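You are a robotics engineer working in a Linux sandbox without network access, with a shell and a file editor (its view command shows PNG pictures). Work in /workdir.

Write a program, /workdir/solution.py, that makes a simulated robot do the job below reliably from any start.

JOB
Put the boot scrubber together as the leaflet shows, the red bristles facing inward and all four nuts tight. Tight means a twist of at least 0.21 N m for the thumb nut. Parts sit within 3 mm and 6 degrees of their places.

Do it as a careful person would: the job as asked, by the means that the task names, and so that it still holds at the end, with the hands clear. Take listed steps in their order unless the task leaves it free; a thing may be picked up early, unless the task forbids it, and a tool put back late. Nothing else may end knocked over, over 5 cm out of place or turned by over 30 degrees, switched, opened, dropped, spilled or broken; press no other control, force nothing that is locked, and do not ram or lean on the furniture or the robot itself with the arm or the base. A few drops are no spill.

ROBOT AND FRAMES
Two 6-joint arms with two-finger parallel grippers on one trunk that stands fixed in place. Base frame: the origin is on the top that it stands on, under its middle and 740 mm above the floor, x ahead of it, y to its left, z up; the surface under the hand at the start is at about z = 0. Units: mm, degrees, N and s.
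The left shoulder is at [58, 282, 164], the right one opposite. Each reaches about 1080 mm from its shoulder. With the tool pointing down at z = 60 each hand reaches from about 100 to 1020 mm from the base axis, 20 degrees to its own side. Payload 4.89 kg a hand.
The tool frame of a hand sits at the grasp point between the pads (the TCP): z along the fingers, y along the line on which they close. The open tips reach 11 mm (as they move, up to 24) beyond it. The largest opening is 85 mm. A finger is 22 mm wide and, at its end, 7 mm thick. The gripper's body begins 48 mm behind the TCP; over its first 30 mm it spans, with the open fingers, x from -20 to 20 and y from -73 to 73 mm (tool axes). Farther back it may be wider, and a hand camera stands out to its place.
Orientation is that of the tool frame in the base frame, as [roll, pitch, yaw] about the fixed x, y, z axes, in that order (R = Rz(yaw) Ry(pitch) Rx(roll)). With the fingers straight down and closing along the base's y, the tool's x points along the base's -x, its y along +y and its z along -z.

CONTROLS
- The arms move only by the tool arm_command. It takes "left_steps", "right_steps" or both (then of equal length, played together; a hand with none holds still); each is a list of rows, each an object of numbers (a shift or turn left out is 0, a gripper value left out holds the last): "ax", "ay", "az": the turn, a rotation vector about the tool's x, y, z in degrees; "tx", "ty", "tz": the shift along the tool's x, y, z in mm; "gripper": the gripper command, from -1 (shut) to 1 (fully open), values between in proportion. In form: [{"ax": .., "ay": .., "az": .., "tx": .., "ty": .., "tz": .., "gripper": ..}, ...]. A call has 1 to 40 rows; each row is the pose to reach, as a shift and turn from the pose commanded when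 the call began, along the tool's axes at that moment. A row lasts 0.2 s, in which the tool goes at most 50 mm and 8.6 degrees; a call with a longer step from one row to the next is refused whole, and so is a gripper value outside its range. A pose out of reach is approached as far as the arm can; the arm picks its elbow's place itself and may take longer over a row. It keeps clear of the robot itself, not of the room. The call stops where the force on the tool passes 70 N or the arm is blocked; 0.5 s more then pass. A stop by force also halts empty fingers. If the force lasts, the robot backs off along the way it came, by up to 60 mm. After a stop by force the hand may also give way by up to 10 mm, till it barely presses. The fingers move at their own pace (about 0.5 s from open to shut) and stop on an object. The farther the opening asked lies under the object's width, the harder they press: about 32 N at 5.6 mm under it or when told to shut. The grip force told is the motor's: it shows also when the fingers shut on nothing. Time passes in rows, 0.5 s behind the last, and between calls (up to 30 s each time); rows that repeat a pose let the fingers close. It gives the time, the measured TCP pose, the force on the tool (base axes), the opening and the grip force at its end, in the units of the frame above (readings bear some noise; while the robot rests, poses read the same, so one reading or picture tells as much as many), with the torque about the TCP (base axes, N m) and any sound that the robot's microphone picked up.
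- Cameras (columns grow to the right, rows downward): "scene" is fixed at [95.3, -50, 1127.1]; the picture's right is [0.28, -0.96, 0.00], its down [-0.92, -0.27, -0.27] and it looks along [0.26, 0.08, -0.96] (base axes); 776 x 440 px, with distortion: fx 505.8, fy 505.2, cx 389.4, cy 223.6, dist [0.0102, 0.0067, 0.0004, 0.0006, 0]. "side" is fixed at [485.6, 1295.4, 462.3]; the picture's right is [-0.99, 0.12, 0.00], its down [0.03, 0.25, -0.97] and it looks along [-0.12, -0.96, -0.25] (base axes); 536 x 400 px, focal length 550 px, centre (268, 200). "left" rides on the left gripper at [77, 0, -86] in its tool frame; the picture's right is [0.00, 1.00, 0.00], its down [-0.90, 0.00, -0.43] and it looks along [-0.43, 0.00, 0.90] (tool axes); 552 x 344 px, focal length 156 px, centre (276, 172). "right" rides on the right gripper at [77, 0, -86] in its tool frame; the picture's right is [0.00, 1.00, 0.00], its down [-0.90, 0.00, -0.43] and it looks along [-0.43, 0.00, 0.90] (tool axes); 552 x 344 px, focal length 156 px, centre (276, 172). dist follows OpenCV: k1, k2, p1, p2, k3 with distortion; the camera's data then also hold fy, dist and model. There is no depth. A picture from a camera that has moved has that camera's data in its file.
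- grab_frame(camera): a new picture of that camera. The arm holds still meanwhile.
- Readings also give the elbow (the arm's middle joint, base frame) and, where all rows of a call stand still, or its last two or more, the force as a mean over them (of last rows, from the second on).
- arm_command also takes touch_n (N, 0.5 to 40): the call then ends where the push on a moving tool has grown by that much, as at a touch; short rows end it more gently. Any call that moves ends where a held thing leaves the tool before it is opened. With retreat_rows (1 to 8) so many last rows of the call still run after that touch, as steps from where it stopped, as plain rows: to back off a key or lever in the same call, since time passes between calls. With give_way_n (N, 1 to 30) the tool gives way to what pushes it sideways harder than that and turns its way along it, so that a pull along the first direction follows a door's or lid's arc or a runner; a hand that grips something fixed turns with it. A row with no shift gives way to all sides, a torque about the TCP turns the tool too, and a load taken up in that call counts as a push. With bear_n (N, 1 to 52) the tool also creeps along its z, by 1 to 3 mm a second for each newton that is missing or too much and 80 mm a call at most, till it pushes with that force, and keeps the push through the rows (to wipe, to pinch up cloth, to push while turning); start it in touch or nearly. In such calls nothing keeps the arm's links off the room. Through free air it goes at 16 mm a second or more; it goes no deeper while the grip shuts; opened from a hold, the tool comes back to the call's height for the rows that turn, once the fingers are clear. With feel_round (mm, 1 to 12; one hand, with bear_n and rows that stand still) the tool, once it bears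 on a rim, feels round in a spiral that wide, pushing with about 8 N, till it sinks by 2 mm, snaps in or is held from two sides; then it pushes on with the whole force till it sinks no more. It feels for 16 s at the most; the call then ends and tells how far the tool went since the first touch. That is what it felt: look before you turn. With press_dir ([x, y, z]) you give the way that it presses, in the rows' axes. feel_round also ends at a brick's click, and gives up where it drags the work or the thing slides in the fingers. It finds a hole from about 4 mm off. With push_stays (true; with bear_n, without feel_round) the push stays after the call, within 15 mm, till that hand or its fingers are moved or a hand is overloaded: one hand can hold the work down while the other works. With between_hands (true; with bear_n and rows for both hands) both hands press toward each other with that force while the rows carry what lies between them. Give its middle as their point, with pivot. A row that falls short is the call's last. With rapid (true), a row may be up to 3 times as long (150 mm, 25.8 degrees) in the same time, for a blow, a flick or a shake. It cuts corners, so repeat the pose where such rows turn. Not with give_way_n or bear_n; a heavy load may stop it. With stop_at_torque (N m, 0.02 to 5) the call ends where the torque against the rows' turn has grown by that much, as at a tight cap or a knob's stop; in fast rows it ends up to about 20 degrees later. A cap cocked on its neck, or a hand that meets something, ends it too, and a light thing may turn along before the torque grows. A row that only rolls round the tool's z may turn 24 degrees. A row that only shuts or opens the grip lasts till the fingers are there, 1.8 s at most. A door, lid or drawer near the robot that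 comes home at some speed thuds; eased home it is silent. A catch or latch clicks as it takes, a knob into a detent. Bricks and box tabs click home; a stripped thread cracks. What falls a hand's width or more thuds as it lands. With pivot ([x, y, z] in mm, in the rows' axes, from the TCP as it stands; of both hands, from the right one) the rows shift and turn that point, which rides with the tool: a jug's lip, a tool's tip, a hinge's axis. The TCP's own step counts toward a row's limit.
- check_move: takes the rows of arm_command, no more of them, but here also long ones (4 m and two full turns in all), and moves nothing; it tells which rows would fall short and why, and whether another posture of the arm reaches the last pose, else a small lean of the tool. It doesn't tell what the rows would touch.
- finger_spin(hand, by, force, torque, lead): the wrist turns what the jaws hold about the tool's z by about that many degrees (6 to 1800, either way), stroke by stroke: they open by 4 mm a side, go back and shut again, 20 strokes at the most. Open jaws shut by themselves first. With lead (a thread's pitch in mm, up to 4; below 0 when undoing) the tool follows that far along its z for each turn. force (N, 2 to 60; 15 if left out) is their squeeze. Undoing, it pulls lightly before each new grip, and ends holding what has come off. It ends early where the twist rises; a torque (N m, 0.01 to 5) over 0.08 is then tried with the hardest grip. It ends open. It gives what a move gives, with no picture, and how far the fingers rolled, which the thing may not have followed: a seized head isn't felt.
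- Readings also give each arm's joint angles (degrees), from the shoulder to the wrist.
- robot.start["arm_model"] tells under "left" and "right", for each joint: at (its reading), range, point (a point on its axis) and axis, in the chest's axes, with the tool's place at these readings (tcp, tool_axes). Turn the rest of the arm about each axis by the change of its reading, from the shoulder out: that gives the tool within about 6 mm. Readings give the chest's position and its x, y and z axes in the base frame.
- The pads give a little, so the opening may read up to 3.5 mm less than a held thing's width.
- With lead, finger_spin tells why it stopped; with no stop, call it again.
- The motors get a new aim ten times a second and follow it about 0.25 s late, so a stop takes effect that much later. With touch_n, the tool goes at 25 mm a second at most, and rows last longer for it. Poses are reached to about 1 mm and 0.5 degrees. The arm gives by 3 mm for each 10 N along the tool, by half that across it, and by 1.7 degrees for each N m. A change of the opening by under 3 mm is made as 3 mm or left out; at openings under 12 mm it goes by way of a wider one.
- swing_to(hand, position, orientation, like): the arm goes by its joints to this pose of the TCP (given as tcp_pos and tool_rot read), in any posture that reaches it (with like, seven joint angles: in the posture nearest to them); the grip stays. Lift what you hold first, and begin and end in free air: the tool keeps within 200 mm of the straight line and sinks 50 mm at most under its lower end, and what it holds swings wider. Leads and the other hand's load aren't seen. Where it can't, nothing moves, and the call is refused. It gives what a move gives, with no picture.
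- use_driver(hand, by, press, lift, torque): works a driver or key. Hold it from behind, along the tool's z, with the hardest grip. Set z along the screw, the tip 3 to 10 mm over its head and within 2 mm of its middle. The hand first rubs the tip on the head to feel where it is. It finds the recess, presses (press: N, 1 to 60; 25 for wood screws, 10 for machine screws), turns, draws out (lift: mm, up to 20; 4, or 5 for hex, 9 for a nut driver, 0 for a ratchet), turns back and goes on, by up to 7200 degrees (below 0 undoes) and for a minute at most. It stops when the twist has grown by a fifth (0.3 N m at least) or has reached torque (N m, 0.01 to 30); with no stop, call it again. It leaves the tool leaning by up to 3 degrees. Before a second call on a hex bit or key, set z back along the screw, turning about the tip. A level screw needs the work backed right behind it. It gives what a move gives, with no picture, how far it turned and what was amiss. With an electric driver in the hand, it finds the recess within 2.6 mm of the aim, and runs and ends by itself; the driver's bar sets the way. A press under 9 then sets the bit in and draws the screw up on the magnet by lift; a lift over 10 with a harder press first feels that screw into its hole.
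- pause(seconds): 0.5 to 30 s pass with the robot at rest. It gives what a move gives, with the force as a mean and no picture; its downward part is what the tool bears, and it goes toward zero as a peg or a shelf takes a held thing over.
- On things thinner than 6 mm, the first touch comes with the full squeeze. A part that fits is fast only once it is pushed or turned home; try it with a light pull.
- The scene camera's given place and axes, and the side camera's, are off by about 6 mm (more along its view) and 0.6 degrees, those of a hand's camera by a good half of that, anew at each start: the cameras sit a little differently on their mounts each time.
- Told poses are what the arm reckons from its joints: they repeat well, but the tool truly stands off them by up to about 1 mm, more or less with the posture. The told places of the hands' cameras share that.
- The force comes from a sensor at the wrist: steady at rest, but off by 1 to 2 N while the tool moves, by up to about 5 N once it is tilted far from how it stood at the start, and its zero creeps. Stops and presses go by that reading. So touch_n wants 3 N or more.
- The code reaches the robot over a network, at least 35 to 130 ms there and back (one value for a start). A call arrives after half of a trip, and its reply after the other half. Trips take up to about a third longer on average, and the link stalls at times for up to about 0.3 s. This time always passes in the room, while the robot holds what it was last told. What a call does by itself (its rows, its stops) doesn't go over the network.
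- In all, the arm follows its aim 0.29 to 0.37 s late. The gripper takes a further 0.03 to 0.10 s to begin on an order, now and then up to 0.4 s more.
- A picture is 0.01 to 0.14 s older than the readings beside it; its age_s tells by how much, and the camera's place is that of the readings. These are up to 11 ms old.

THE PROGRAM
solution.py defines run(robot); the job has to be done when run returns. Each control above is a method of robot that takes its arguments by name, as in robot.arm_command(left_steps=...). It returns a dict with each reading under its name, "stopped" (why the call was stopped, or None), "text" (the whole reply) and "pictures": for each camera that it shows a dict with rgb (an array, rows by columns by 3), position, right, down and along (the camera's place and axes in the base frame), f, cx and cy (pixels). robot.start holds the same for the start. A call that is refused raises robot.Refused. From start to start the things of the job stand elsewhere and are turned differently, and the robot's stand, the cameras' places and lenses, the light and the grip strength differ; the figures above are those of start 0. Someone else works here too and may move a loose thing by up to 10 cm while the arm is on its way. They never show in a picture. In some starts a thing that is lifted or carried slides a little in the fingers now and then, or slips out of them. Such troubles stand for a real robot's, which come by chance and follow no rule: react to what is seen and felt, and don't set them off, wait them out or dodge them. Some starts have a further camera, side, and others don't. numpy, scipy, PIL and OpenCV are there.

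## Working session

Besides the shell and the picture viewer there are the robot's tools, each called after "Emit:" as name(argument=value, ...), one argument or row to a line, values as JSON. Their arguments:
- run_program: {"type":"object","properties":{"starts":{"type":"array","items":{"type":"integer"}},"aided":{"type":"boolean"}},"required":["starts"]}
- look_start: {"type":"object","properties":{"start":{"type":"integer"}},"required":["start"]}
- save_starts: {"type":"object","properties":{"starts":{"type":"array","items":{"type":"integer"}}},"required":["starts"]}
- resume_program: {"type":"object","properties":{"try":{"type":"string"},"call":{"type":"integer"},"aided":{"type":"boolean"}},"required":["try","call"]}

Start 0 reads:
time: 0.0
left_tcp_pos: [541.2, 279.8, 383.1]
left_tool_rot: [-180.0, 0.0, -180.0]
left_force: [0.0, 0.0, 0.0]
left_moment: [0.0, 0.0, 0.0]
left_gripper_width: 85.1
left_grip_force: 0.0
left_joint angles: [0.7, -1.0, 0.0, 85.7, 84.7, 90.0, 0.7]
left_elbow: [53.0, 412.9, 588.8]
right_tcp_pos: [534.1, -171.7, 338.2]
right_tool_rot: [180.0, 0.0, 180.0]
right_force: [0.0, 0.0, 0.0]
right_moment: [0.0, 0.0, 0.0]
right_gripper_width: 85.1
right_grip_force: 0.1
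right_joint angles: [13.1, 3.5, 0.0, 87.6, 91.2, 90.0, 13.1]
right_elbow: [84.1, -406.9, 587.8]
chest position: [0.2, -0.0, 163.9]
chest axes: [[1.0, 0.0, 0.0], [0.0, 1.0, 0.0], [0.0, 0.0, 1.0]]
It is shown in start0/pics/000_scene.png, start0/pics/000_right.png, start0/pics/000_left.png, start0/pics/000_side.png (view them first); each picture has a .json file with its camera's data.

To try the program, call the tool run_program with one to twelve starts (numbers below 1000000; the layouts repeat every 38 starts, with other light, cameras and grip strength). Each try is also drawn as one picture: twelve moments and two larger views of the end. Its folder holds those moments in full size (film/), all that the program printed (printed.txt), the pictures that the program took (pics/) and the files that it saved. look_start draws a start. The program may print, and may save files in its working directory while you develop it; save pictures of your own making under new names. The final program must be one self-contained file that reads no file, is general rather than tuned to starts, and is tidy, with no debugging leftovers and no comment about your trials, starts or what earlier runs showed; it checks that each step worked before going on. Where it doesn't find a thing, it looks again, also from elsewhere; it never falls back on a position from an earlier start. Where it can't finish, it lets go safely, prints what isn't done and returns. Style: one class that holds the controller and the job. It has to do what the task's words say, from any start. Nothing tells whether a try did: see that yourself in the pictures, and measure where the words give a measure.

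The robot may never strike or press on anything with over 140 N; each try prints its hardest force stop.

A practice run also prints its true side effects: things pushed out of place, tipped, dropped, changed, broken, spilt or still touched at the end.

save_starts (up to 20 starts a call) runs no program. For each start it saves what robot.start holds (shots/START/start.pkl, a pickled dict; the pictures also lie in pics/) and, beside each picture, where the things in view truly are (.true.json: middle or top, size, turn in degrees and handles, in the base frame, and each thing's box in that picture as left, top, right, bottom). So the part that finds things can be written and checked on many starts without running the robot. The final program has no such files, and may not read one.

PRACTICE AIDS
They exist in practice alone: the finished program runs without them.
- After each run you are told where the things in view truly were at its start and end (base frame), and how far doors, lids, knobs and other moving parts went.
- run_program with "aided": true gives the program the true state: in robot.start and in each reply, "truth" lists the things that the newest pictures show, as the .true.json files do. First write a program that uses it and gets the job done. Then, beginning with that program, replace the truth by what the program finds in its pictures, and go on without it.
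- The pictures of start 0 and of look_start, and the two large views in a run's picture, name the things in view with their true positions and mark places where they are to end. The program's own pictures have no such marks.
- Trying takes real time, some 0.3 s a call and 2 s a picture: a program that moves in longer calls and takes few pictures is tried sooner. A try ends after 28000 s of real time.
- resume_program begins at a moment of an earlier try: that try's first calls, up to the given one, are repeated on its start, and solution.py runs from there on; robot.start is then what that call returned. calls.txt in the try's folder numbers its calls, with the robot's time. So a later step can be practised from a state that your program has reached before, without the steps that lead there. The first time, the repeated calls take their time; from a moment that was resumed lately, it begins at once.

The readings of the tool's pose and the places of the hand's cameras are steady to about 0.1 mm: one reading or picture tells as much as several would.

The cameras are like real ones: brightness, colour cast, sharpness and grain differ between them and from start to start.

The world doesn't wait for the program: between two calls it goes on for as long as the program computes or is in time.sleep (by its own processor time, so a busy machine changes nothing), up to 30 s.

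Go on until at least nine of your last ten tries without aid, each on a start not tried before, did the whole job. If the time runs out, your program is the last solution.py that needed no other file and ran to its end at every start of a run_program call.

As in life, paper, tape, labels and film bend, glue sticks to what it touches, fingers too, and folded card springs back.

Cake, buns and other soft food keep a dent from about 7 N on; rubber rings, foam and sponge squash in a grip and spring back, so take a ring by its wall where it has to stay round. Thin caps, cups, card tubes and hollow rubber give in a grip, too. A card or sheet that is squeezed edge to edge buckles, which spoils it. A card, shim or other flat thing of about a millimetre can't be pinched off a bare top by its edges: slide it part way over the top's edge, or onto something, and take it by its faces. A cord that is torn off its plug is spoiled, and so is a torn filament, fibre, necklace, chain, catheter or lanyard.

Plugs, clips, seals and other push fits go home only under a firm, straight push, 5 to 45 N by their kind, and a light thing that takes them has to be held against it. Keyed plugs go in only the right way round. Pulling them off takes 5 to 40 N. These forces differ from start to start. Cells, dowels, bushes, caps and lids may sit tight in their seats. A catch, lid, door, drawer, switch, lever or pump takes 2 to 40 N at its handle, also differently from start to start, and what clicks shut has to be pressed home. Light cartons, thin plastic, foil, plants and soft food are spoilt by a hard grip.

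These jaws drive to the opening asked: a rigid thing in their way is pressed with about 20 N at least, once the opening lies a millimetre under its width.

```bash
cd /workdir; ls -laR . | head -50; cat start0/pics/*.json; nproc; python3 -V
```

```text
.:
total 16
drwxr-xr-x  4 agent agent 4096 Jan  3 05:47 .
drwxr-xr-x 22 root  root  4096 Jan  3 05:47 ..
drwxr-xr-x  2 agent agent 4096 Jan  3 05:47 pics
drwxr-xr-x  3 agent agent 4096 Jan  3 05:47 start0

./pics:
total 8
drwxr-xr-x 2 agent agent 4096 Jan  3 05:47 .
drwxr-xr-x 4 agent agent 4096 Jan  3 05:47 ..

./start0:
total 12
drwxr-xr-x 3 agent agent 4096 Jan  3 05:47 .
drwxr-xr-x 4 agent agent 4096 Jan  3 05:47 ..
drwxr-xr-x 2 agent agent 4096 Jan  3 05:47 pics

./start0/pics:
total 1308
drwxr-xr-x 2 agent agent   4096 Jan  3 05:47 .
drwxr-xr-x 3 agent agent   4096 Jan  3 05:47 ..
-rw-r--r-- 1 agent agent    189 Jan  1  1970 000_left.json
-rw-r--r-- 1 agent agent 254016 Jan  1  1970 000_left.png
-rw-r--r-- 1 agent agent    193 Jan  1  1970 000_right.json
-rw-r--r-- 1 agent agent 293776 Jan  1  1970 000_right.png
-rw-r--r-- 1 agent agent    271 Jan  1  1970 000_scene.json
-rw-r--r-- 1 agent agent 425972 Jan  1  1970 000_scene.png
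-rw-r--r-- 1 agent agent    196 Jan  1  1970 000_side.json
-rw-r--r-- 1 agent agent 333305 Jan  1  1970 000_side.png
{"position": [463.7, 279.0, 468.8], "right": [0.0012, 1.0, 0.0001], "down": [0.9028, -0.0012, 0.43], "along": [0.43, -0.0004, -0.9028], "f": 155.9, "cx": 276.0, "cy": 172.0, "age_s": 0.043}{"position": [457.8, -171.4, 424.8], "right": [0.0005, 1.0, 0.0005], "down": [0.9027, -0.0007, 0.4303], "along": [0.4303, 0.0002, -0.9027], "f": 155.9, "cx": 276.0, "cy": 172.0, "age_s": 0.031}{"position": [95.3, -50.0, 1127.1], "right": [0.2818, -0.9595, 0.0], "down": [-0.9227, -0.271, -0.2742], "along": [0.2631, 0.0773, -0.9617], "f": 505.8, "cx": 389.4, "cy": 223.6, "fy": 505.2, "dist": [0.0102, 0.0067, 0.0004, 0.0006, 0], "model": "radial", "age_s": 0.049}{"position": [485.6, 1295.4, 462.3], "right": [-0.9926, 0.1214, 0.0], "down": [0.0305, 0.2497, -0.9678], "along": [-0.1174, -0.9607, -0.2516], "f": 549.5, "cx": 268.0, "cy": 200.0, "age_s": 0.025}2
Python 3.13.15
```

View /workdir/start0/pics/000_scene.png

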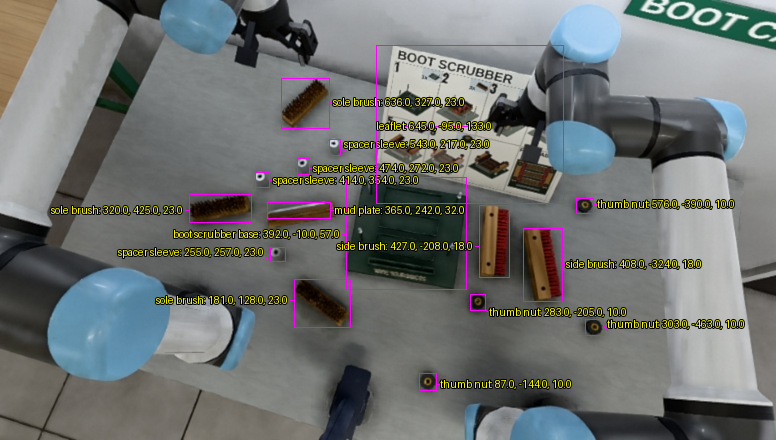

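View /workdir/start0/pics/000_right.png

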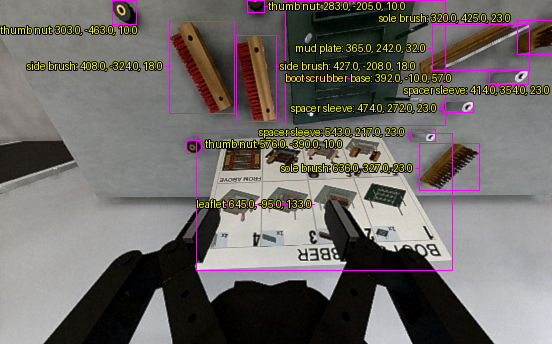

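View /workdir/start0/pics/000_left.png

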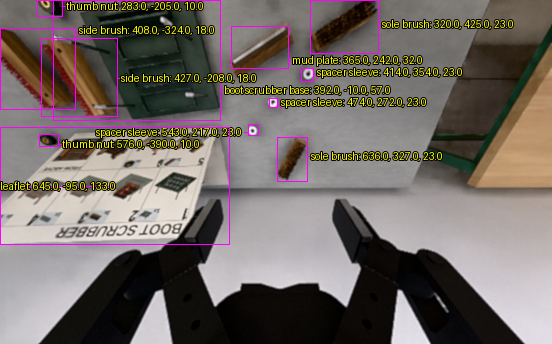

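View /workdir/start0/pics/000_side.png

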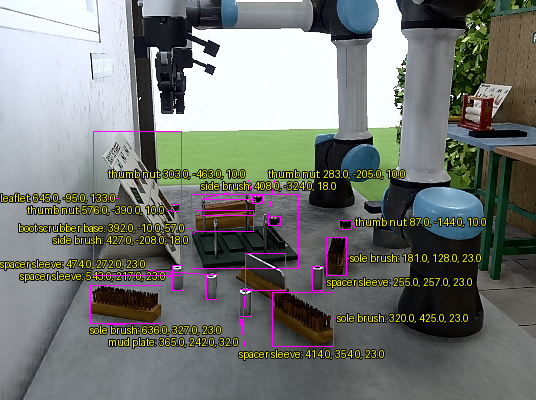

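Emit:
save_starts(
  starts=[0,1,2,3,4,5,6,7,8,9,10,11,12,13,14,15,16,17,18,19],
)

```text
shots/0: start.pkl, pics/000_scene.true.json, pics/000_right.true.json, pics/000_left.true.json, pics/000_side.true.json
shots/1: start.pkl, pics/000_scene.true.json, pics/000_right.true.json, pics/000_left.true.json, pics/000_side.true.json
shots/2: start.pkl, pics/000_scene.true.json, pics/000_right.true.json, pics/000_left.true.json, pics/000_side.true.json
shots/3: start.pkl, pics/000_scene.true.json, pics/000_right.true.json, pics/000_left.true.json, pics/000_side.true.json
shots/4: start.pkl, pics/000_scene.true.json, pics/000_right.true.json, pics/000_left.true.json, pics/000_side.true.json
shots/5: start.pkl, pics/000_scene.true.json, pics/000_right.true.json, pics/000_left.true.json, pics/000_side.true.json
shots/6: start.pkl, pics/000_scene.true.json, pics/000_right.true.json, pics/000_left.true.json, pics/000_side.true.json
shots/7: start.pkl, pics/000_scene.true.json, pics/000_right.true.json, pics/000_left.true.json, pics/000_side.true.json
shots/8: start.pkl, pics/000_scene.true.json, pics/000_right.true.json, pics/000_left.true.json, pics/000_side.true.json
shots/9: start.pkl, pics/000_scene.true.json, pics/000_right.true.json, pics/000_left.true.json, pics/000_side.true.json
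shots/10: start.pkl, pics/000_scene.true.json, pics/000_right.true.json, pics/000_left.true.json, pics/000_side.true.json
shots/11: start.pkl, pics/000_scene.true.json, pics/000_right.true.json, pics/000_left.true.json, pics/000_side.true.json
shots/12: start.pkl, pics/000_scene.true.json, pics/000_right.true.json, pics/000_left.true.json, pics/000_side.true.json
shots/13: start.pkl, pics/000_scene.true.json, pics/000_right.true.json, pics/000_left.true.json, pics/000_side.true.json
shots/14: start.pkl, pics/000_scene.true.json, pics/000_right.true.json, pics/000_left.true.json, pics/000_side.true.json
shots/15: start.pkl, pics/000_scene.true.json, pics/000_right.true.json, pics/000_left.true.json, pics/000_side.true.json
shots/16: start.pkl, pics/000_scene.true.json, pics/000_right.true.json, pics/000_left.true.json, pics/000_side.true.json
shots/17: start.pkl, pics/000_scene.true.json, pics/000_right.true.json, pics/000_left.true.json, pics/000_side.true.json
shots/18: start.pkl, pics/000_scene.true.json, pics/000_right.true.json, pics/000_left.true.json, pics/000_side.true.json
shots/19: start.pkl, pics/000_scene.true.json, pics/000_right.true.json, pics/000_left.true.json, pics/000_side.true.json
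```

```bash
cd /workdir; ls shots shots/0 shots/0/pics; cat shots/0/pics/*scene*.true.json; pip list 2>/dev/null; free -g
```

```text
shots:
0
1
10
11
12
13
14
15
16
17
18
19
2
3
4
5
6
7
8
9

shots/0:
pics
start.pkl

shots/0/pics:
000_left.json
000_left.png
000_left.true.json
000_right.json
000_right.png
000_right.true.json
000_scene.json
000_scene.png
000_scene.true.json
000_side.json
000_side.png
000_side.true.json
{"time_s": 0.0, "things": [{"name": "boot scrubber base", "centre": [392.0, -10.0, 57.0], "size": [250.0, 225.0, 114.0], "yaw": -83.0, "tilt": 0, "foot_top_z": [0.0, 114.0], "box": [346, 177, 466, 289]}, {"name": "sole brush", "centre": [181.0, 128.0, 23.0], "size": [130.0, 36.0, 45.0], "yaw": -109.0, "tilt": 0, "foot_top_z": [0.0, 45.0], "box": [294, 279, 350, 327]}, {"name": "sole brush", "centre": [636.0, 327.0, 23.0], "size": [130.0, 36.0, 45.0], "yaw": 155.0, "tilt": 0, "foot_top_z": [0.0, 45.0], "box": [281, 78, 329, 128]}, {"name": "sole brush", "centre": [320.0, 425.0, 23.0], "size": [130.0, 36.0, 45.0], "yaw": 118.0, "tilt": 0, "foot_top_z": [0.0, 45.0], "box": [189, 194, 251, 222]}, {"name": "mud plate", "centre": [365.0, 242.0, 32.0], "size": [140.0, 5.0, 52.0], "yaw": -63.0, "tilt": 0, "foot_top_z": [6.0, 58.0], "box": [267, 202, 330, 218]}, {"name": "side brush", "centre": [427.0, -208.0, 18.0], "size": [54.0, 160.0, 36.0], "yaw": -80.0, "tilt": 0, "foot_top_z": [0.0, 36.0], "box": [479, 205, 509, 277]}, {"name": "side brush", "centre": [408.0, -324.0, 18.0], "size": [54.0, 160.0, 36.0], "yaw": -68.0, "tilt": 0, "foot_top_z": [0.0, 36.0], "box": [523, 228, 562, 301]}, {"name": "spacer sleeve", "centre": [543.0, 217.0, 23.0], "size": [22.0, 22.0, 46.0], "yaw": 104.0, "tilt": 0, "foot_top_z": [0.0, 46.0], "box": [329, 139, 340, 155]}, {"name": "spacer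 sleeve", "centre": [474.0, 272.0, 23.0], "size": [22.0, 22.0, 46.0], "yaw": -42.0, "tilt": 0, "foot_top_z": [0.0, 46.0], "box": [297, 158, 309, 174]}, {"name": "spacer sleeve", "centre": [414.0, 354.0, 23.0], "size": [22.0, 22.0, 46.0], "yaw": -66.0, "tilt": 0, "foot_top_z": [0.0, 46.0], "box": [255, 172, 269, 187]}, {"name": "spacer sleeve", "centre": [255.0, 257.0, 23.0], "size": [22.0, 22.0, 46.0], "yaw": -134.0, "tilt": 0, "foot_top_z": [0.0, 46.0], "box": [270, 247, 285, 261]}, {"name": "thumb nut", "centre": [87.0, -144.0, 10.0], "size": [33.0, 33.0, 19.0], "yaw": 69.0, "tilt": 0, "foot_top_z": [0.0, 19.0], "box": [419, 373, 436, 390]}, {"name": "thumb nut", "centre": [576.0, -390.0, 10.0], "size": [33.0, 33.0, 19.0], "yaw": 50.0, "tilt": 0, "foot_top_z": [0.0, 19.0], "box": [576, 198, 593, 213]}, {"name": "thumb nut", "centre": [283.0, -205.0, 10.0], "size": [33.0, 33.0, 19.0], "yaw": -177.0, "tilt": 0, "foot_top_z": [0.0, 19.0], "box": [470, 294, 485, 310]}, {"name": "thumb nut", "centre": [303.0, -463.0, 10.0], "size": [33.0, 33.0, 19.0], "yaw": -107.0, "tilt": 0, "foot_top_z": [0.0, 19.0], "box": [585, 319, 603, 335]}, {"name": "leaflet", "centre": [645.0, -95.0, 133.0], "size": [420.0, 193.0, 265.0], "yaw": -88.0, "tilt": 0, "foot_top_z": [0.0, 265.0], "box": [376, 45, 563, 203]}]}               total        used        free      shared  buff/cache   available
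Mem:               3           0           3           0           0           3
Swap:              0           0           0
```

Emit:
save_starts(
  starts=[20,21,22,23,24,25,26,27,28,29,30,31,32,33,34,35,36,37],
)

```text
shots/20: start.pkl, pics/000_scene.true.json, pics/000_right.true.json, pics/000_left.true.json, pics/000_side.true.json
shots/21: start.pkl, pics/000_scene.true.json, pics/000_right.true.json, pics/000_left.true.json, pics/000_side.true.json
shots/22: start.pkl, pics/000_scene.true.json, pics/000_right.true.json, pics/000_left.true.json, pics/000_side.true.json
shots/23: start.pkl, pics/000_scene.true.json, pics/000_right.true.json, pics/000_left.true.json, pics/000_side.true.json
shots/24: start.pkl, pics/000_scene.true.json, pics/000_right.true.json, pics/000_left.true.json, pics/000_side.true.json
shots/25: start.pkl, pics/000_scene.true.json, pics/000_right.true.json, pics/000_left.true.json, pics/000_side.true.json
shots/26: start.pkl, pics/000_scene.true.json, pics/000_right.true.json, pics/000_left.true.json, pics/000_side.true.json
shots/27: start.pkl, pics/000_scene.true.json, pics/000_right.true.json, pics/000_left.true.json, pics/000_side.true.json
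shots/28: start.pkl, pics/000_scene.true.json, pics/000_right.true.json, pics/000_left.true.json, pics/000_side.true.json
shots/29: start.pkl, pics/000_scene.true.json, pics/000_right.true.json, pics/000_left.true.json, pics/000_side.true.json
shots/30: start.pkl, pics/000_scene.true.json, pics/000_right.true.json, pics/000_left.true.json, pics/000_side.true.json
shots/31: start.pkl, pics/000_scene.true.json, pics/000_right.true.json, pics/000_left.true.json, pics/000_side.true.json
shots/32: start.pkl, pics/000_scene.true.json, pics/000_right.true.json, pics/000_left.true.json, pics/000_side.true.json
shots/33: start.pkl, pics/000_scene.true.json, pics/000_right.true.json, pics/000_left.true.json, pics/000_side.true.json
shots/34: start.pkl, pics/000_scene.true.json, pics/000_right.true.json, pics/000_left.true.json, pics/000_side.true.json
shots/35: start.pkl, pics/000_scene.true.json, pics/000_right.true.json, pics/000_left.true.json, pics/000_side.true.json
shots/36: start.pkl, pics/000_scene.true.json, pics/000_right.true.json, pics/000_left.true.json, pics/000_side.true.json
shots/37: start.pkl, pics/000_scene.true.json, pics/000_right.true.json, pics/000_left.true.json, pics/000_side.true.json
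```

```bash
cd /workdir; mkdir -p v; cat > mont.py <<'E'
import sys,cv2,numpy as np
def mont(ims,cols,out,scale=1.0,labels=None):
    ims=[cv2.imread(i) if isinstance(i,str) else i for i in ims]
    ims=[cv2.resize(i,None,fx=scale,fy=scale,interpolation=cv2.INTER_AREA if scale<1 else cv2.INTER_CUBIC) for i in ims]
    h=max(i.shape[0] for i in ims);w=max(i.shape[1] for i in ims)
    rows=(len(ims)+cols-1)//cols
    M=np.zeros((rows*h,cols*w,3),np.uint8)
    for k,i in enumerate(ims):
        if i.ndim==2: i=np.dstack([i]*3)
        M[k//cols*h:k//cols*h+i.shape[0],k%cols*w:k%cols*w+i.shape[1]]=i
        if labels: cv2.putText(M,str(labels[k]),(k%cols*w+3,k//cols*h+15),0,0.5,(0,255,255),1)
    cv2.imwrite(out,M)
if __name__=='__main__':
    mont(sys.argv[4:],int(sys.argv[2]),sys.argv[1],float(sys.argv[3]),[a[-28:] for a in sys.argv[4:]])
E
python3 mont.py v/a.png 2 1 shots/{1,2,3,4,5,6}/pics/000_scene.png
python3 -c "
import pickle,cv2,scipy,numpy
print(cv2.__version__,scipy.__version__,numpy.__version__)
d=pickle.load(open('shots/0/start.pkl','rb'))
for k,v in d.items():
    if k!='pictures': print(k,v)
    else: print({c:list(p) for c,p in v.items()})
"
```

```text
4.12.0 1.16.1 2.3.5
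stopped None
text time: 0.0
left_tcp_pos: [541.2, 279.8, 383.1]
left_tool_rot: [-180.0, 0.0, -180.0]
left_force: [0.0, 0.0, 0.0]
left_moment: [0.0, 0.0, 0.0]
left_gripper_width: 85.1
left_grip_force: 0.0
left_joint angles: [0.7, -1.0, 0.0, 85.7, 84.7, 90.0, 0.7]
left_elbow: [53.0, 412.9, 588.8]
right_tcp_pos: [534.1, -171.7, 338.2]
right_tool_rot: [180.0, 0.0, 180.0]
right_force: [0.0, 0.0, 0.0]
right_moment: [0.0, 0.0, 0.0]
right_gripper_width: 85.1
right_grip_force: 0.1
right_joint angles: [13.1, 3.5, 0.0, 87.6, 91.2, 90.0, 13.1]
right_elbow: [84.1, -406.9, 587.8]
chest position: [0.2, -0.0, 163.9]
chest axes: [[1.0, 0.0, 0.0], [0.0, 1.0, 0.0], [0.0, 0.0, 1.0]]
time 0.0
left_tcp_pos [541.2, 279.8, 383.1]
left_tool_rot [-180.0, 0.0, -180.0]
left_force [0.0, 0.0, 0.0]
left_moment [0.0, 0.0, 0.0]
left_gripper_width 85.1
left_grip_force 0.0
left_joint angles [0.7, -1.0, 0.0, 85.7, 84.7, 90.0, 0.7]
left_elbow [53.0, 412.9, 588.8]
right_tcp_pos [534.1, -171.7, 338.2]
right_tool_rot [180.0, 0.0, 180.0]
right_force [0.0, 0.0, 0.0]
right_moment [0.0, 0.0, 0.0]
right_gripper_width 85.1
right_grip_force 0.1
right_joint angles [13.1, 3.5, 0.0, 87.6, 91.2, 90.0, 13.1]
right_elbow [84.1, -406.9, 587.8]
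chest position [0.2, -0.0, 163.9]
chest axes [[1.0, 0.0, 0.0], [0.0, 1.0, 0.0], [0.0, 0.0, 1.0]]
{'scene': ['position', 'right', 'down', 'along', 'f', 'cx', 'cy', 'fy', 'dist', 'model', 'age_s', 'rgb'], 'right': ['position', 'right', 'down', 'along', 'f', 'cx', 'cy', 'age_s', 'rgb'], 'left': ['position', 'right', 'down', 'along', 'f', 'cx', 'cy', 'age_s', 'rgb'], 'side': ['position', 'right', 'down', 'along', 'f', 'cx', 'cy', 'age_s', 'rgb']}
arm_model {'left': {'at': [0.74, -0.99, 0.0, 85.71, 84.7, 90.0, 0.73], 'range': [[-170.0, 170.0], [-95.0, 112.0], [0.0, 0.0], [2.0, 164.0], [-66.0, 273.0], [-170.0, 170.0], [-175.0, 175.0]], 'point': [[60.0, 420.0, 0.0], [58.2, 282.0, 0.0], [58.2, 282.0, 0.0], [52.5, 413.1, 425.0], [442.8, 408.1, 461.0], [441.2, 281.1, 461.0], [541.2, 279.8, 361.0]], 'axis': [[0.0, 0.0, -1.0], [0.0129, 0.9999, 0.0], [0.0, 0.0, 0.0], [0.0129, 0.9999, 0.0], [-0.0129, -0.9999, 0.0], [0.9999, -0.0129, -0.0004], [0.0004, 0.0001, 1.0]], 'slides': [False, False, False, False, False, False, False], 'tcp': [541.1, 279.8, 219.0], 'tool_axes': [[-1.0, 0.0001, 0.0004], [0.0001, 1.0, -0.0001], [-0.0004, -0.0001, -1.0]]}, 'right': {'at': [13.14, 3.54, 0.0, 87.61, 91.15, 89.98, 13.11], 'range': [[-170.0, 170.0], [-95.0, 112.0], [0.0, 0.0], [2.0, 164.0], [-66.0, 273.0], [-170.0, 170.0], [-175.0, 175.0]], 'point': [[60.0, -420.0, 0.0], [28.6, -285.6, 0.0], [28.6, -285.6, 0.0], [83.9, -407.2, 424.2], [465.6, -318.1, 416.4], [436.7, -194.4, 416.4], [534.1, -171.7, 316.4]], 'axis': [[0.0, 0.0, 1.0], [-0.2274, 0.9738, 0.0], [0.0, 0.0, 0.0], [-0.2274, 0.9738, 0.0], [0.2274, -0.9738, 0.0], [-0.9738, -0.2274, -0.0001], [0.0, 0.0003, -1.0]], 'slides': [False, False, False, False, False, False, False], 'tcp': [534.1, -171.6, 174.4], 'tool_axes': [[-1.0, -0.0005, 0.0], [-0.0005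, 1.0, 0.0003], [0.0, 0.0003, -1.0]]}}
```

View /workdir/v/a.png

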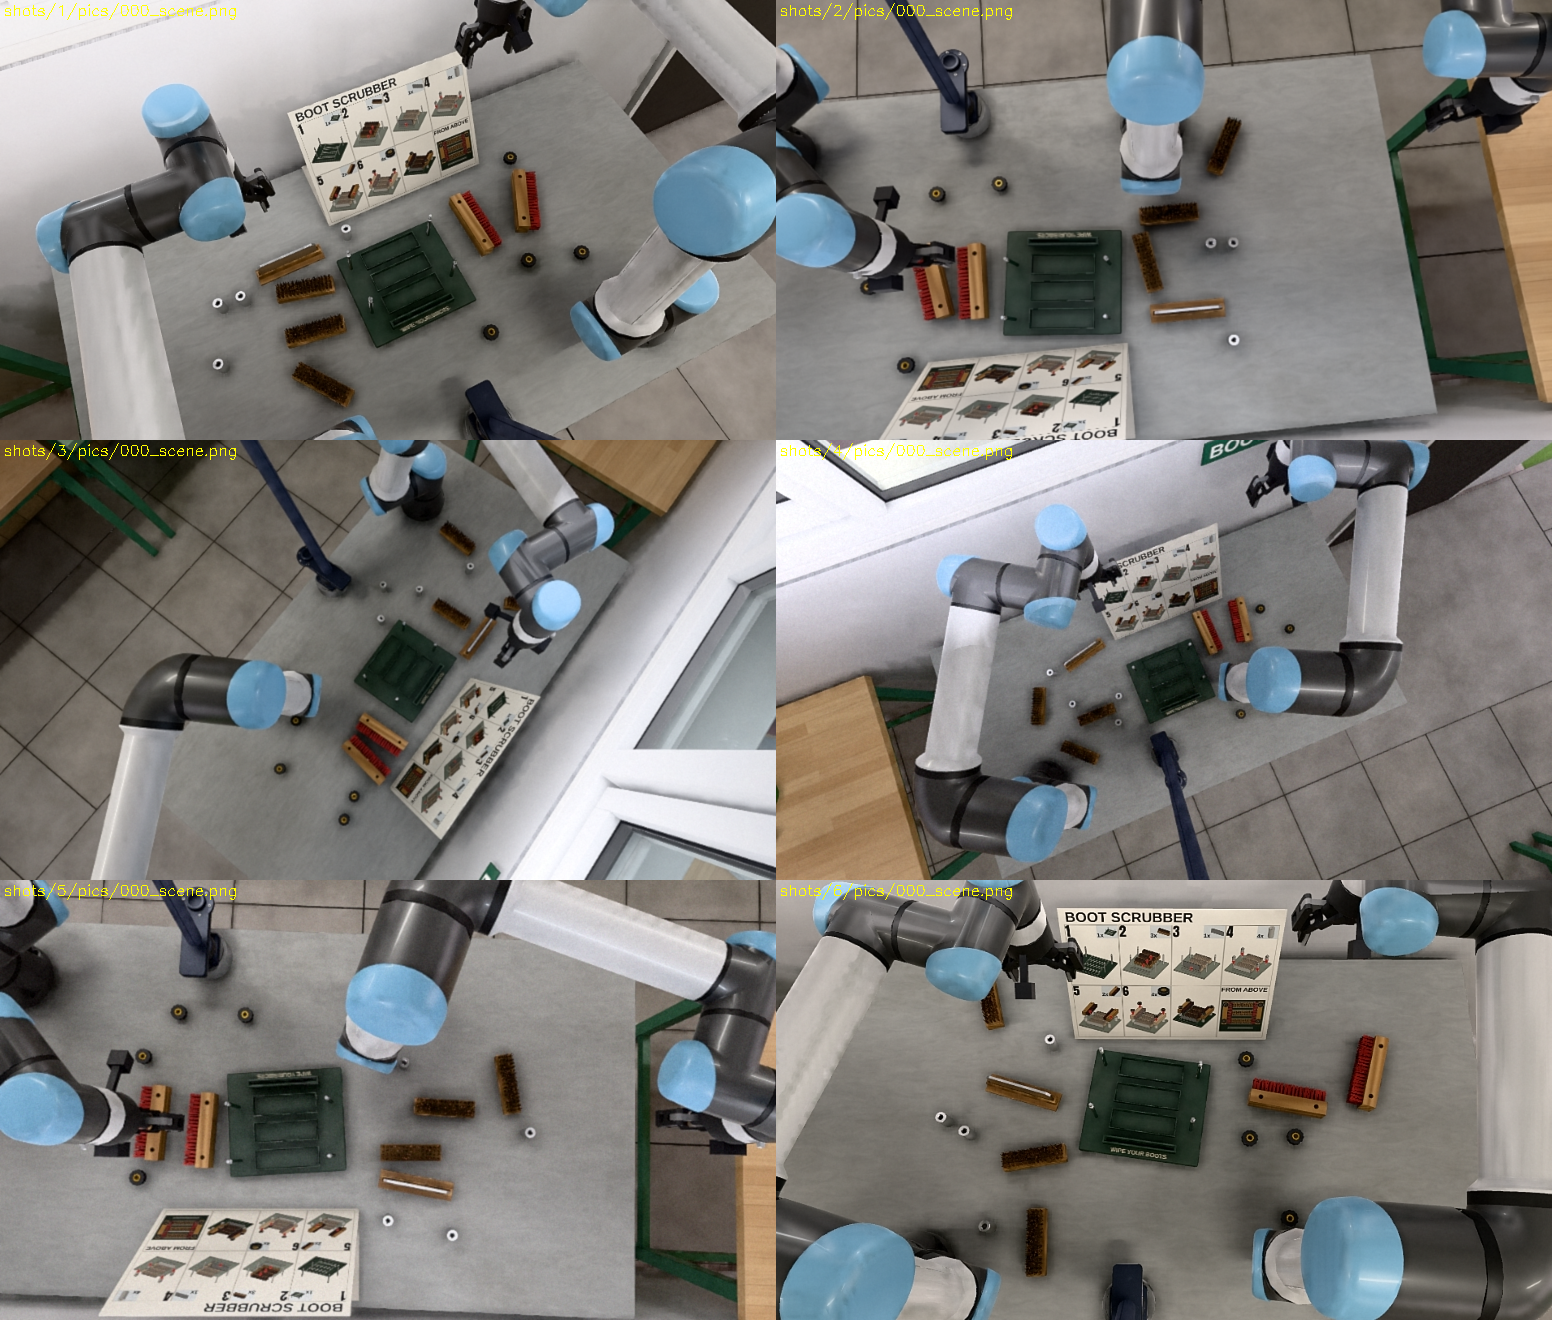

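```bash
cd /workdir; cat > tr.py <<'E'
import json,glob,pickle,numpy as np
def truth(s):
    T=[]
    for f in sorted(glob.glob(f'shots/{s}/pics/*.true.json')):
        for t in json.load(open(f))['things']:
            c=t.get('centre') or t.get('top')
            if not any(u['name']==t['name'] and (u.get('centre') or u.get('top'))==c for u in T): T.append(t)
    return T
def start(s): return pickle.load(open(f'shots/{s}/start.pkl','rb'))
E
python3 -c "
from tr import *
import collections
A=collections.defaultdict(list)
for s in range(38):
    T=truth(s); d=start(s)
    c=collections.Counter(t['name'] for t in T)
    b=[t for t in T if 'base' in t['name']][0]; l=[t for t in T if 'leaf' in t['name']][0]
    p=d['pictures']['scene']
    print(s,sum(c.values()),b['centre'],b['yaw'],'leaf',l['centre'][:2],l['yaw'],'cam',p['position'],p['f'],p['rgb'].shape[:2],list(d['pictures'])[3:],d['pictures']['left']['f'],d['pictures']['left']['rgb'].shape[:2],d['chest position'])
    for t in T: A[t['name']].append(t['centre']+t['size']+[t['yaw'],t['tilt']]+t['foot_top_z'])
np.set_printoptions(suppress=True,linewidth=200)
for k,v in A.items():
    v=np.array(v);print(k,len(v));print(v.min(0));print(v.max(0))
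"
python3 mont.py v/a.png 3 0.8 shots/{7,8,9,10,11,12,13,14,15,16,17,18}/pics/000_scene.png
```

```text
0 16 [392.0, -10.0, 57.0] -83.0 leaf [645.0, -95.0] -88.0 cam [  95.3  -50.  1127.1] 505.8 (440, 776) ['side'] 155.9 (344, 552) [0.2, -0.0, 163.9]Traceback (most recent call last):
  File "<string>", line 8, in <module>
    b=[t for t in T if 'base' in t['name']][0]; l=[t for t in T if 'leaf' in t['name']][0]
                                                  ~~~~~~~~~~~~~~~~~~~~~~~~~~~~~~~~~~~~~^^^
IndexError: list index out of range
```

View /workdir/v/a.png

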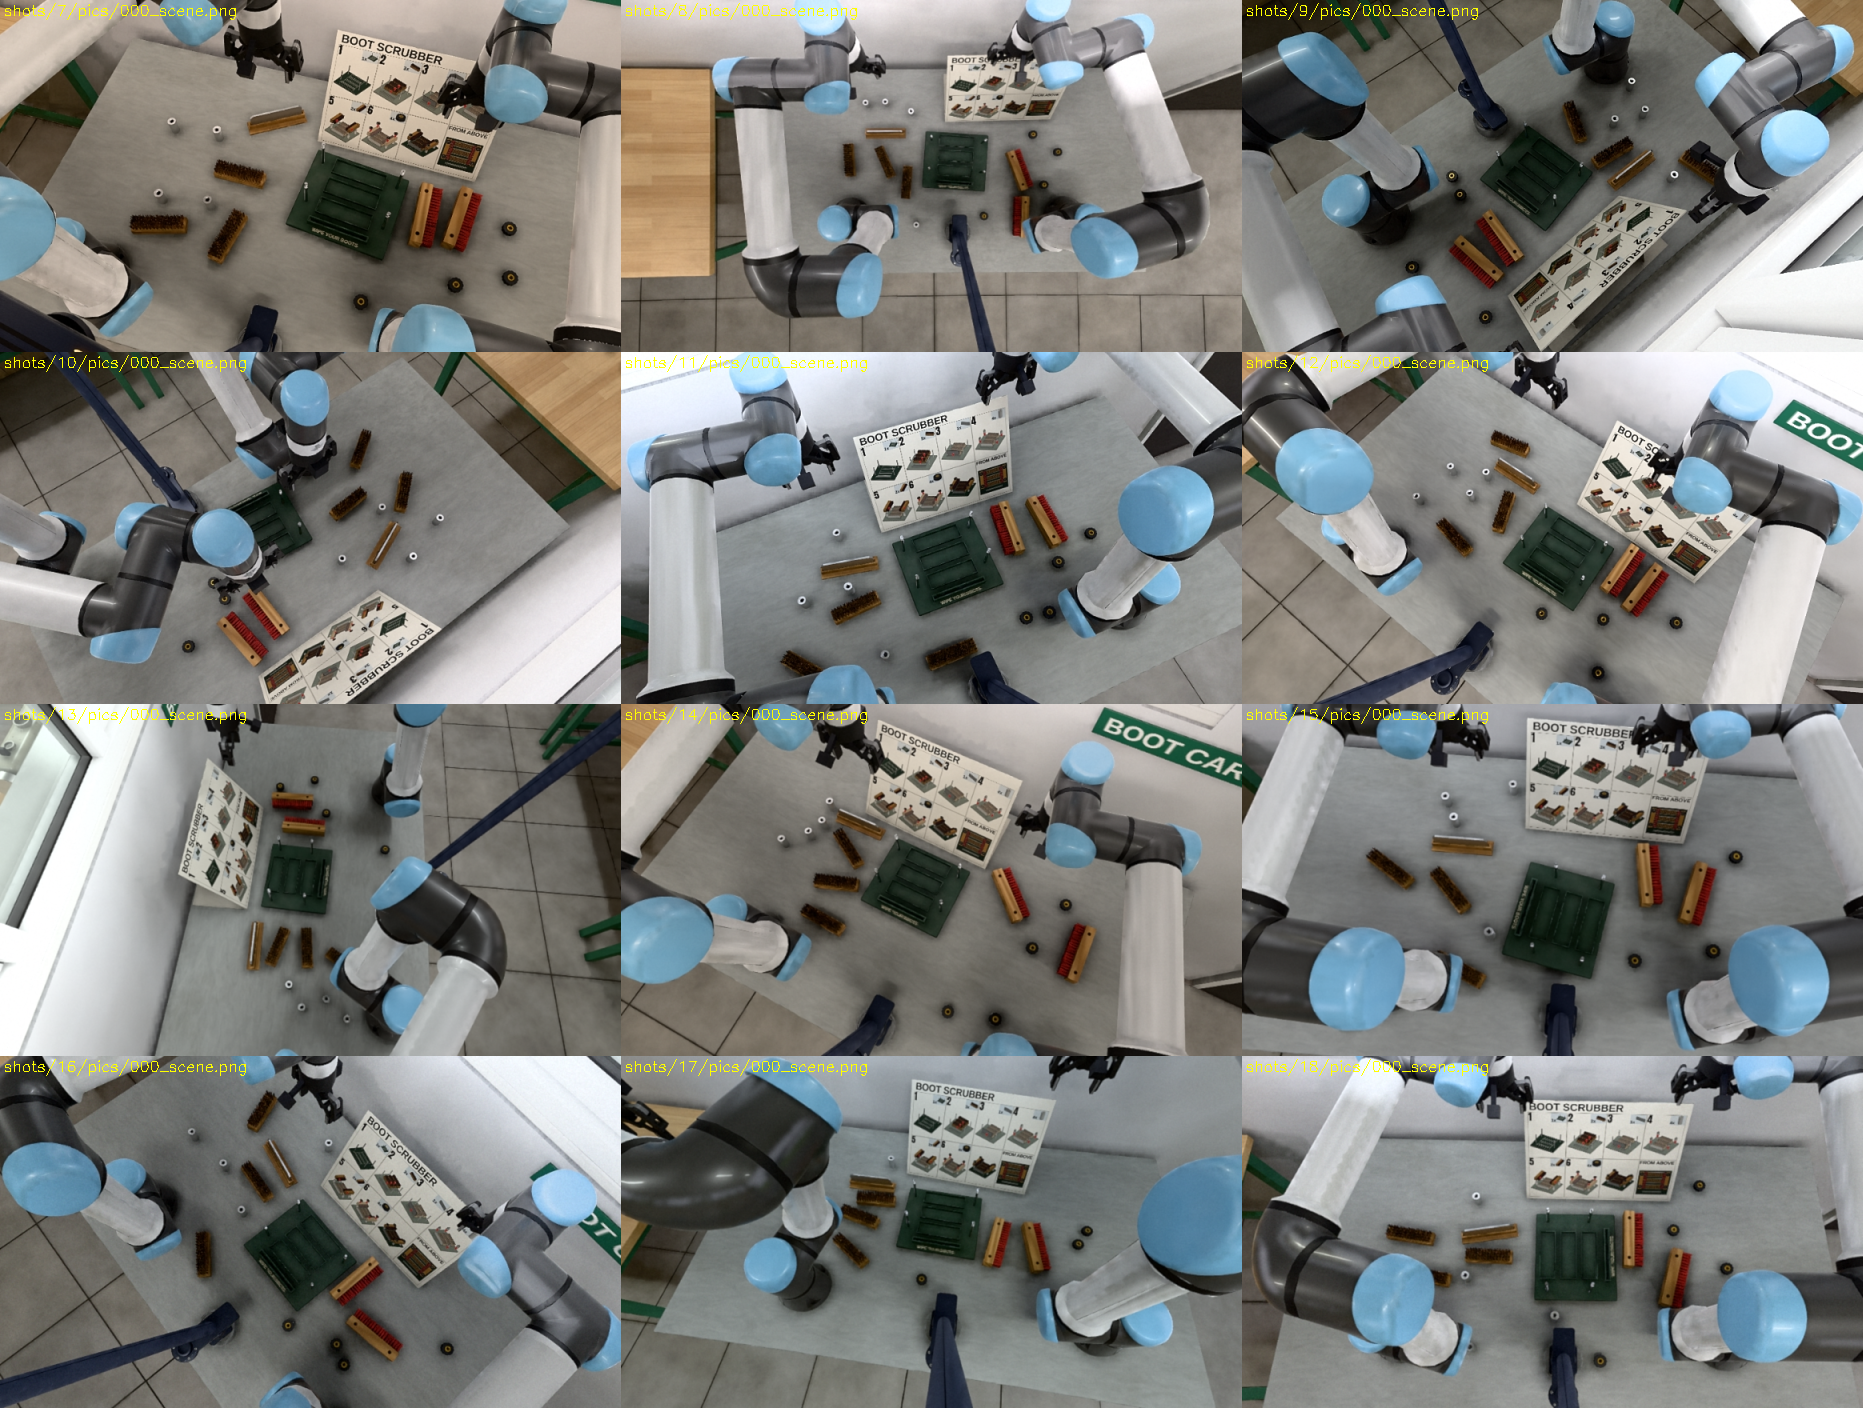

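```bash
cd /workdir; python3 -c "
from tr import *
import collections
A=collections.defaultdict(list)
for s in range(38):
    T=truth(s); d=start(s)
    c=collections.Counter(t['name'] for t in T)
    b=[t for t in T if 'base' in t['name']][0]; l=([t for t in T if 'leaf' in t['name']]+[dict(centre=[0,0],yaw=0)])[0]
    p=d['pictures']['scene']
    print(s,sum(c.values()),b['centre'],b['yaw'],'leaf',l['centre'][:2],l['yaw'],'cam',p['position'].round(),round(p['f']),p['rgb'].shape[:2],list(d['pictures'])[3:],d['pictures']['left']['f'],d['pictures']['left']['rgb'].shape[:2])
    for t in T: A[t['name']].append(t['centre']+t['size']+[t['yaw'],t['tilt']]+t['foot_top_z'])
    A['L'].append(d['left_tcp_pos']+d['left_tool_rot']+d['left_joint angles']); A['R'].append(d['right_tcp_pos']+d['right_tool_rot']+d['right_joint angles']);A['chest'].append(d['chest position'])
np.set_printoptions(suppress=True,linewidth=200)
for k,v in A.items():
    v=np.array(v);print(k,len(v));print(v.min(0));print(v.max(0))
"

```

```text
0 16 [392.0, -10.0, 57.0] -83.0 leaf [645.0, -95.0] -88.0 cam [  95.  -50. 1127.] 506 (440, 776) ['side'] 155.9 (344, 552)
1 16 [351.0, 13.0, 57.0] -90.0 leaf [0, 0] 0 cam [   5.  198. 1088.] 497 (440, 776) ['side'] 155.9 (344, 552)
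2 16 [402.0, 194.0, 57.0] -95.0 leaf [639.0, 110.0] -90.0 cam [ 548.  396. 1238.] 565 (440, 776) ['side'] 155.9 (344, 552)
3 16 [367.0, -91.0, 57.0] 92.0 leaf [0, 0] 0 cam [ 478. -314. 1303.] 419 (440, 776) ['side'] 155.9 (344, 552)
4 16 [221.0, -109.0, 57.0] -90.0 leaf [526.0, -192.0] -90.0 cam [ 136.  -50. 1193.] 336 (440, 776) ['side'] 155.9 (344, 552)
5 16 [361.0, 192.0, 57.0] -84.0 leaf [646.0, 152.0] -88.0 cam [ 422.  419. 1235.] 573 (440, 776) ['side'] 155.9 (344, 552)
6 16 [394.0, -28.0, 57.0] -98.0 leaf [645.0, -79.0] -90.0 cam [  91.  -60. 1149.] 559 (440, 776) ['side'] 155.9 (344, 552)
7 16 [391.0, -105.0, 57.0] -96.0 leaf [636.0, -195.0] -91.0 cam [ -98. -134. 1100.] 591 (440, 776) ['side'] 155.9 (344, 552)
8 16 [276.0, 6.0, 57.0] -94.0 leaf [535.0, -163.0] -89.0 cam [ 199.  103. 1157.] 362 (440, 776) ['side'] 155.9 (344, 552)
9 16 [230.0, 1.0, 57.0] 13.0 leaf [535.0, -52.0] -87.0 cam [ 569. -196. 1091.] 478 (440, 776) ['side'] 155.9 (344, 552)
10 16 [190.0, 154.0, 57.0] -96.0 leaf [647.0, 121.0] -91.0 cam [ 578.   79. 1087.] 454 (440, 776) ['side'] 155.9 (344, 552)
11 16 [342.0, -40.0, 57.0] -92.0 leaf [587.0, -121.0] -94.0 cam [  -7.  160. 1101.] 514 (440, 776) ['side'] 155.9 (344, 552)
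12 16 [356.0, -21.0, 57.0] -87.0 leaf [0, 0] 0 cam [  94. -194. 1070.] 466 (440, 776) ['side'] 155.9 (344, 552)
13 16 [388.0, -11.0, 57.0] -92.0 leaf [649.0, -88.0] -89.0 cam [ 289.  508. 1174.] 449 (440, 776) ['side'] 155.9 (344, 552)
14 16 [395.0, 89.0, 57.0] -90.0 leaf [636.0, 138.0] -91.0 cam [  61. -145. 1128.] 503 (440, 776) ['side'] 155.9 (344, 552)
15 16 [245.0, 22.0, 57.0] 169.0 leaf [576.0, -80.0] -91.0 cam [ -44.   22. 1151.] 591 (440, 776) ['side'] 155.9 (344, 552)
16 16 [308.0, 20.0, 57.0] -90.0 leaf [0, 0] 0 cam [ 183. -183. 1178.] 509 (440, 776) ['side'] 155.9 (344, 552)
17 16 [328.0, 48.0, 57.0] -92.0 leaf [588.0, -22.0] -94.0 cam [-98.   9. 836.] 356 (440, 776) ['side'] 155.9 (344, 552)
18 16 [282.0, -32.0, 57.0] 1.0 leaf [553.0, -98.0] -90.0 cam [ -35.   30. 1157.] 532 (440, 776) ['side'] 155.9 (344, 552)
19 16 [397.0, -6.0, 57.0] -96.0 leaf [0, 0] 0 cam [  21.   33. 1300.] 476 (440, 776) ['side'] 155.9 (344, 552)
20 16 [349.0, -5.0, 57.0] 86.0 leaf [0, 0] 0 cam [  63.   94. 1194.] 591 (440, 776) ['side'] 155.9 (344, 552)
21 16 [390.0, -22.0, 57.0] -96.0 leaf [637.0, -94.0] -91.0 cam [ 316. -157. 1216.] 415 (440, 776) ['side'] 155.9 (344, 552)
22 16 [405.0, -7.0, 57.0] -81.0 leaf [0, 0] 0 cam [  36. -156. 1106.] 492 (440, 776) ['side'] 155.9 (344, 552)
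23 16 [367.0, 85.0, 57.0] -100.0 leaf [0, 0] 0 cam [ 138.   81. 1193.] 591 (440, 776) ['side'] 155.9 (344, 552)
24 16 [363.0, -73.0, 57.0] -90.0 leaf [592.0, -138.0] -89.0 cam [ 137.  180. 1154.] 394 (440, 776) ['side'] 155.9 (344, 552)
25 16 [370.0, 7.0, 57.0] -89.0 leaf [642.0, -135.0] -89.0 cam [ 136.  -97. 1222.] 591 (440, 776) ['side'] 155.9 (344, 552)
26 16 [291.0, -95.0, 57.0] -90.0 leaf [534.0, -130.0] -91.0 cam [-97. -16. 838.] 280 (440, 776) ['side'] 155.9 (344, 552)
27 16 [336.0, -25.0, 57.0] -75.0 leaf [597.0, -67.0] -90.0 cam [  50.  -29. 1149.] 544 (440, 776) ['side'] 155.9 (344, 552)
28 16 [377.0, 0.0, 57.0] -90.0 leaf [0, 0] 0 cam [  52.  -22. 1158.] 591 (440, 776) ['side'] 155.9 (344, 552)
29 16 [387.0, 3.0, 57.0] -91.0 leaf [645.0, -81.0] -89.0 cam [  -5.  118. 1181.] 468 (440, 776) ['side'] 155.9 (344, 552)
30 16 [396.0, -6.0, 57.0] -84.0 leaf [652.0, -91.0] -91.0 cam [ 390.  215. 1127.] 460 (440, 776) ['side'] 155.9 (344, 552)
31 16 [379.0, 2.0, 57.0] -96.0 leaf [0, 0] 0 cam [ 143.  -26. 1136.] 591 (440, 776) ['side'] 155.9 (344, 552)
32 16 [290.0, 41.0, 57.0] -14.0 leaf [590.0, -17.0] -89.0 cam [  28. -127. 1186.] 533 (440, 776) ['side'] 155.9 (344, 552)
33 16 [384.0, -128.0, 57.0] -79.0 leaf [637.0, -197.0] -89.0 cam [ 284.  -60. 1278.] 454 (440, 776) ['side'] 155.9 (344, 552)
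34 16 [360.0, 199.0, 57.0] -86.0 leaf [639.0, 128.0] -94.0 cam [ 293.  609. 1509.] 583 (440, 776) ['side'] 155.9 (344, 552)
35 16 [202.0, 71.0, 57.0] -92.0 leaf [594.0, -30.0] -90.0 cam [  40.  301. 1108.] 424 (440, 776) ['side'] 155.9 (344, 552)
36 16 [315.0, -9.0, 57.0] 168.0 leaf [643.0, 12.0] -90.0 cam [ 102.  260. 1094.] 411 (440, 776) ['side'] 155.9 (344, 552)
37 16 [389.0, -144.0, 57.0] -96.0 leaf [644.0, -198.0] -93.0 cam [ 194.  -18. 1219.] 483 (440, 776) ['side'] 155.9 (344, 552)
boot scrubber base 38
[ 190. -144.   57.  250.  225.  114. -100.    0.    0.  114.]
[405. 199.  57. 250. 225. 114. 169.   0.   0. 114.]
sole brush 114
[  91.   49.   23.  130.   36.   45. -180.    0.    0.   45.]
[638. 668.  23. 130.  36.  45. 179.   0.   0.  45.]
mud plate 38
[ 344.  118.   32.  140.    5.   52. -115.    0.    6.   58.]
[573. 478.  32. 140.   5.  52. -59.   0.   6.  58.]
side brush 76
[  56. -540.   18.   54.  160.   36. -179.    0.    0.   36.]
[539.  25.  18.  54. 160.  36. 176.   0.   0.  36.]
spacer sleeve 152
[  27.  -10.   23.   22.   22.   46. -178.    0.    0.   46.]
[648. 712.  23.  22.  22.  46. 180.   0.   0.  46.]
thumb nut 152
[   1. -580.   10.   33.   33.   19. -179.    0.    0.   19.]
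[578. 112.  10.  33.  33.  19. 176.   0.   0.  19.]
leaflet 28
[ 526. -198.  133.  420.  193.  265.  -94.    0.    0.  265.]
[652. 152. 133. 420. 193. 265. -87.   0.   0. 265.]
L 38
[ 173.4  -78.7  289.9 -180.    -0.1 -180.   -93.1  -43.1    0.    66.9   76.5   89.9  -93.1]
[647.8 911.  397.8 180.    0.1 180.   38.7  19.2   0.  119.6  97.3  90.1  38.7]
R 38
[ 309.9 -825.5  290.2 -180.    -0.2 -180.   -72.9  -11.     0.    71.6   82.1   89.7  -73. ]
[661.4  63.4 400.3 180.    0.1 180.   42.9  15.3   0.  104.1  96.2  90.1  43. ]
chest 38
[ -0.2  -0.3 163.8]
[  0.2   0.2 164.2]
slotted holder 10
[ 440.  135.   12.  160.   40.   24. -101.    0.    0.   24.]
[547. 347.  12. 160.  40.  24. -79.   0.   0.  24.]
```

```bash
cd /workdir; cat > lib0.py <<'E'
import numpy as np, cv2, pickle, time
from scipy.spatial.transform import Rotation as Rot
def down(psi,pitch=0):
    return Rot.from_euler('z',psi,degrees=True).as_matrix()@Rot.from_euler('y',-pitch,degrees=True).as_matrix()@np.diag([-1.,1,-1])
class C:
    def __init__(s,robot):
        s.r=robot; s.st=dict(robot.start); s.n=0; s.log=[]
    def upd(s,r):
        s.st.update(r); return r
    def pose(s,h):
        return np.array(s.st[h+'_tcp_pos']),Rot.from_euler('xyz',s.st[h+'_tool_rot'],degrees=True).as_matrix()
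    def move(s,h,p,R=None,g=None,step=45,turn=8,**kw):
        p0,R0=s.pose(h); p=np.array(p,float)
        if R is None:R=R0
        rv=Rot.from_matrix(R0.T@R).as_rotvec(degrees=True); d=R0.T@(p-p0)
        n=int(max(1,np.ceil(np.linalg.norm(d)/step),np.ceil(np.linalg.norm(rv)/turn)))
        rows=[]
        for i in range(1,n+1):
            row=dict(zip(['tx','ty','tz','ax','ay','az'],map(float,np.r_[d,rv]*i/n)))
            if g is not None: row['gripper']=g/42.5-1
            rows.append(row)
        r=s.upd(s.r.arm_command(**{h+'_steps':rows},**kw))
        p1,R1=s.pose(h)
        print('move',h,p.round(1),'err',(p1-p).round(1),Rot.from_matrix(R1@R.T).as_rotvec(degrees=True).round(1),r['stopped'],'t',r['time'],'F',r[h+'_force'],'w',r[h+'_gripper_width'],r[h+'_grip_force'],list(r.get('pictures',{})))
        return r
    def snap(s,cam,tag=''):
        r=s.upd(s.r.grab_frame(camera=cam)); s.log.append((tag,cam,r)); return r
    def save(s,name='log.pkl'):
        pickle.dump(s.log,open(name,'wb'))
E
cat lib0.py > solution.py; cat >> solution.py <<'E'
def run(robot):
    c=C(robot)
    r=c.move('right',[400,-95,300],down(0,38)); print(r['text']); print(r.keys())
    def cam_at(h,pos,R):
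        c.move(h,np.array(pos)-R@np.array([77,0,-86.]),R); return c.snap(h)
    R=down(0,38)
    n=np.array([-0.89,0,0.45]); u=np.array([0.45,0,0.89]); ctr=np.array([617,-95,133.])
    r=cam_at('right',ctr+n*210+u*80,R); print(r['text'])
    for du in (110,20):
        for dy in (150,50,-50,-150):
            cam_at('right',ctr+n*165+u*du+[0,dy,0],R)
    c.move('right',[400,-95,300],down(0))
    for p,psi in (([400,-10,220],7),([400,-10,150],7),([392,-10,150],97),([340,-10,140],7),([427,-208,90],10),([427,-208,90],100),([283,-205,50],0)):
        c.move('right',[*c.pose('right')[0][:2],200]); c.move('right',[*p[:2],200],down(psi)); c.move('right',p); c.snap('right')
    c.move('right',[300,-300,300],down(0))
    for p,psi in (([365,242,110],27),([365,242,110],-63),([474,272,80],0),([320,425,90],28),([320,425,90],-62)):
        c.move('left',[*c.pose('left')[0][:2],200]); c.move('left',[*p[:2],200],down(psi)); c.move('left',p); c.snap('left')
    c.snap('scene');c.snap('side')
    c.save()
E
```

```text
(no output)
```

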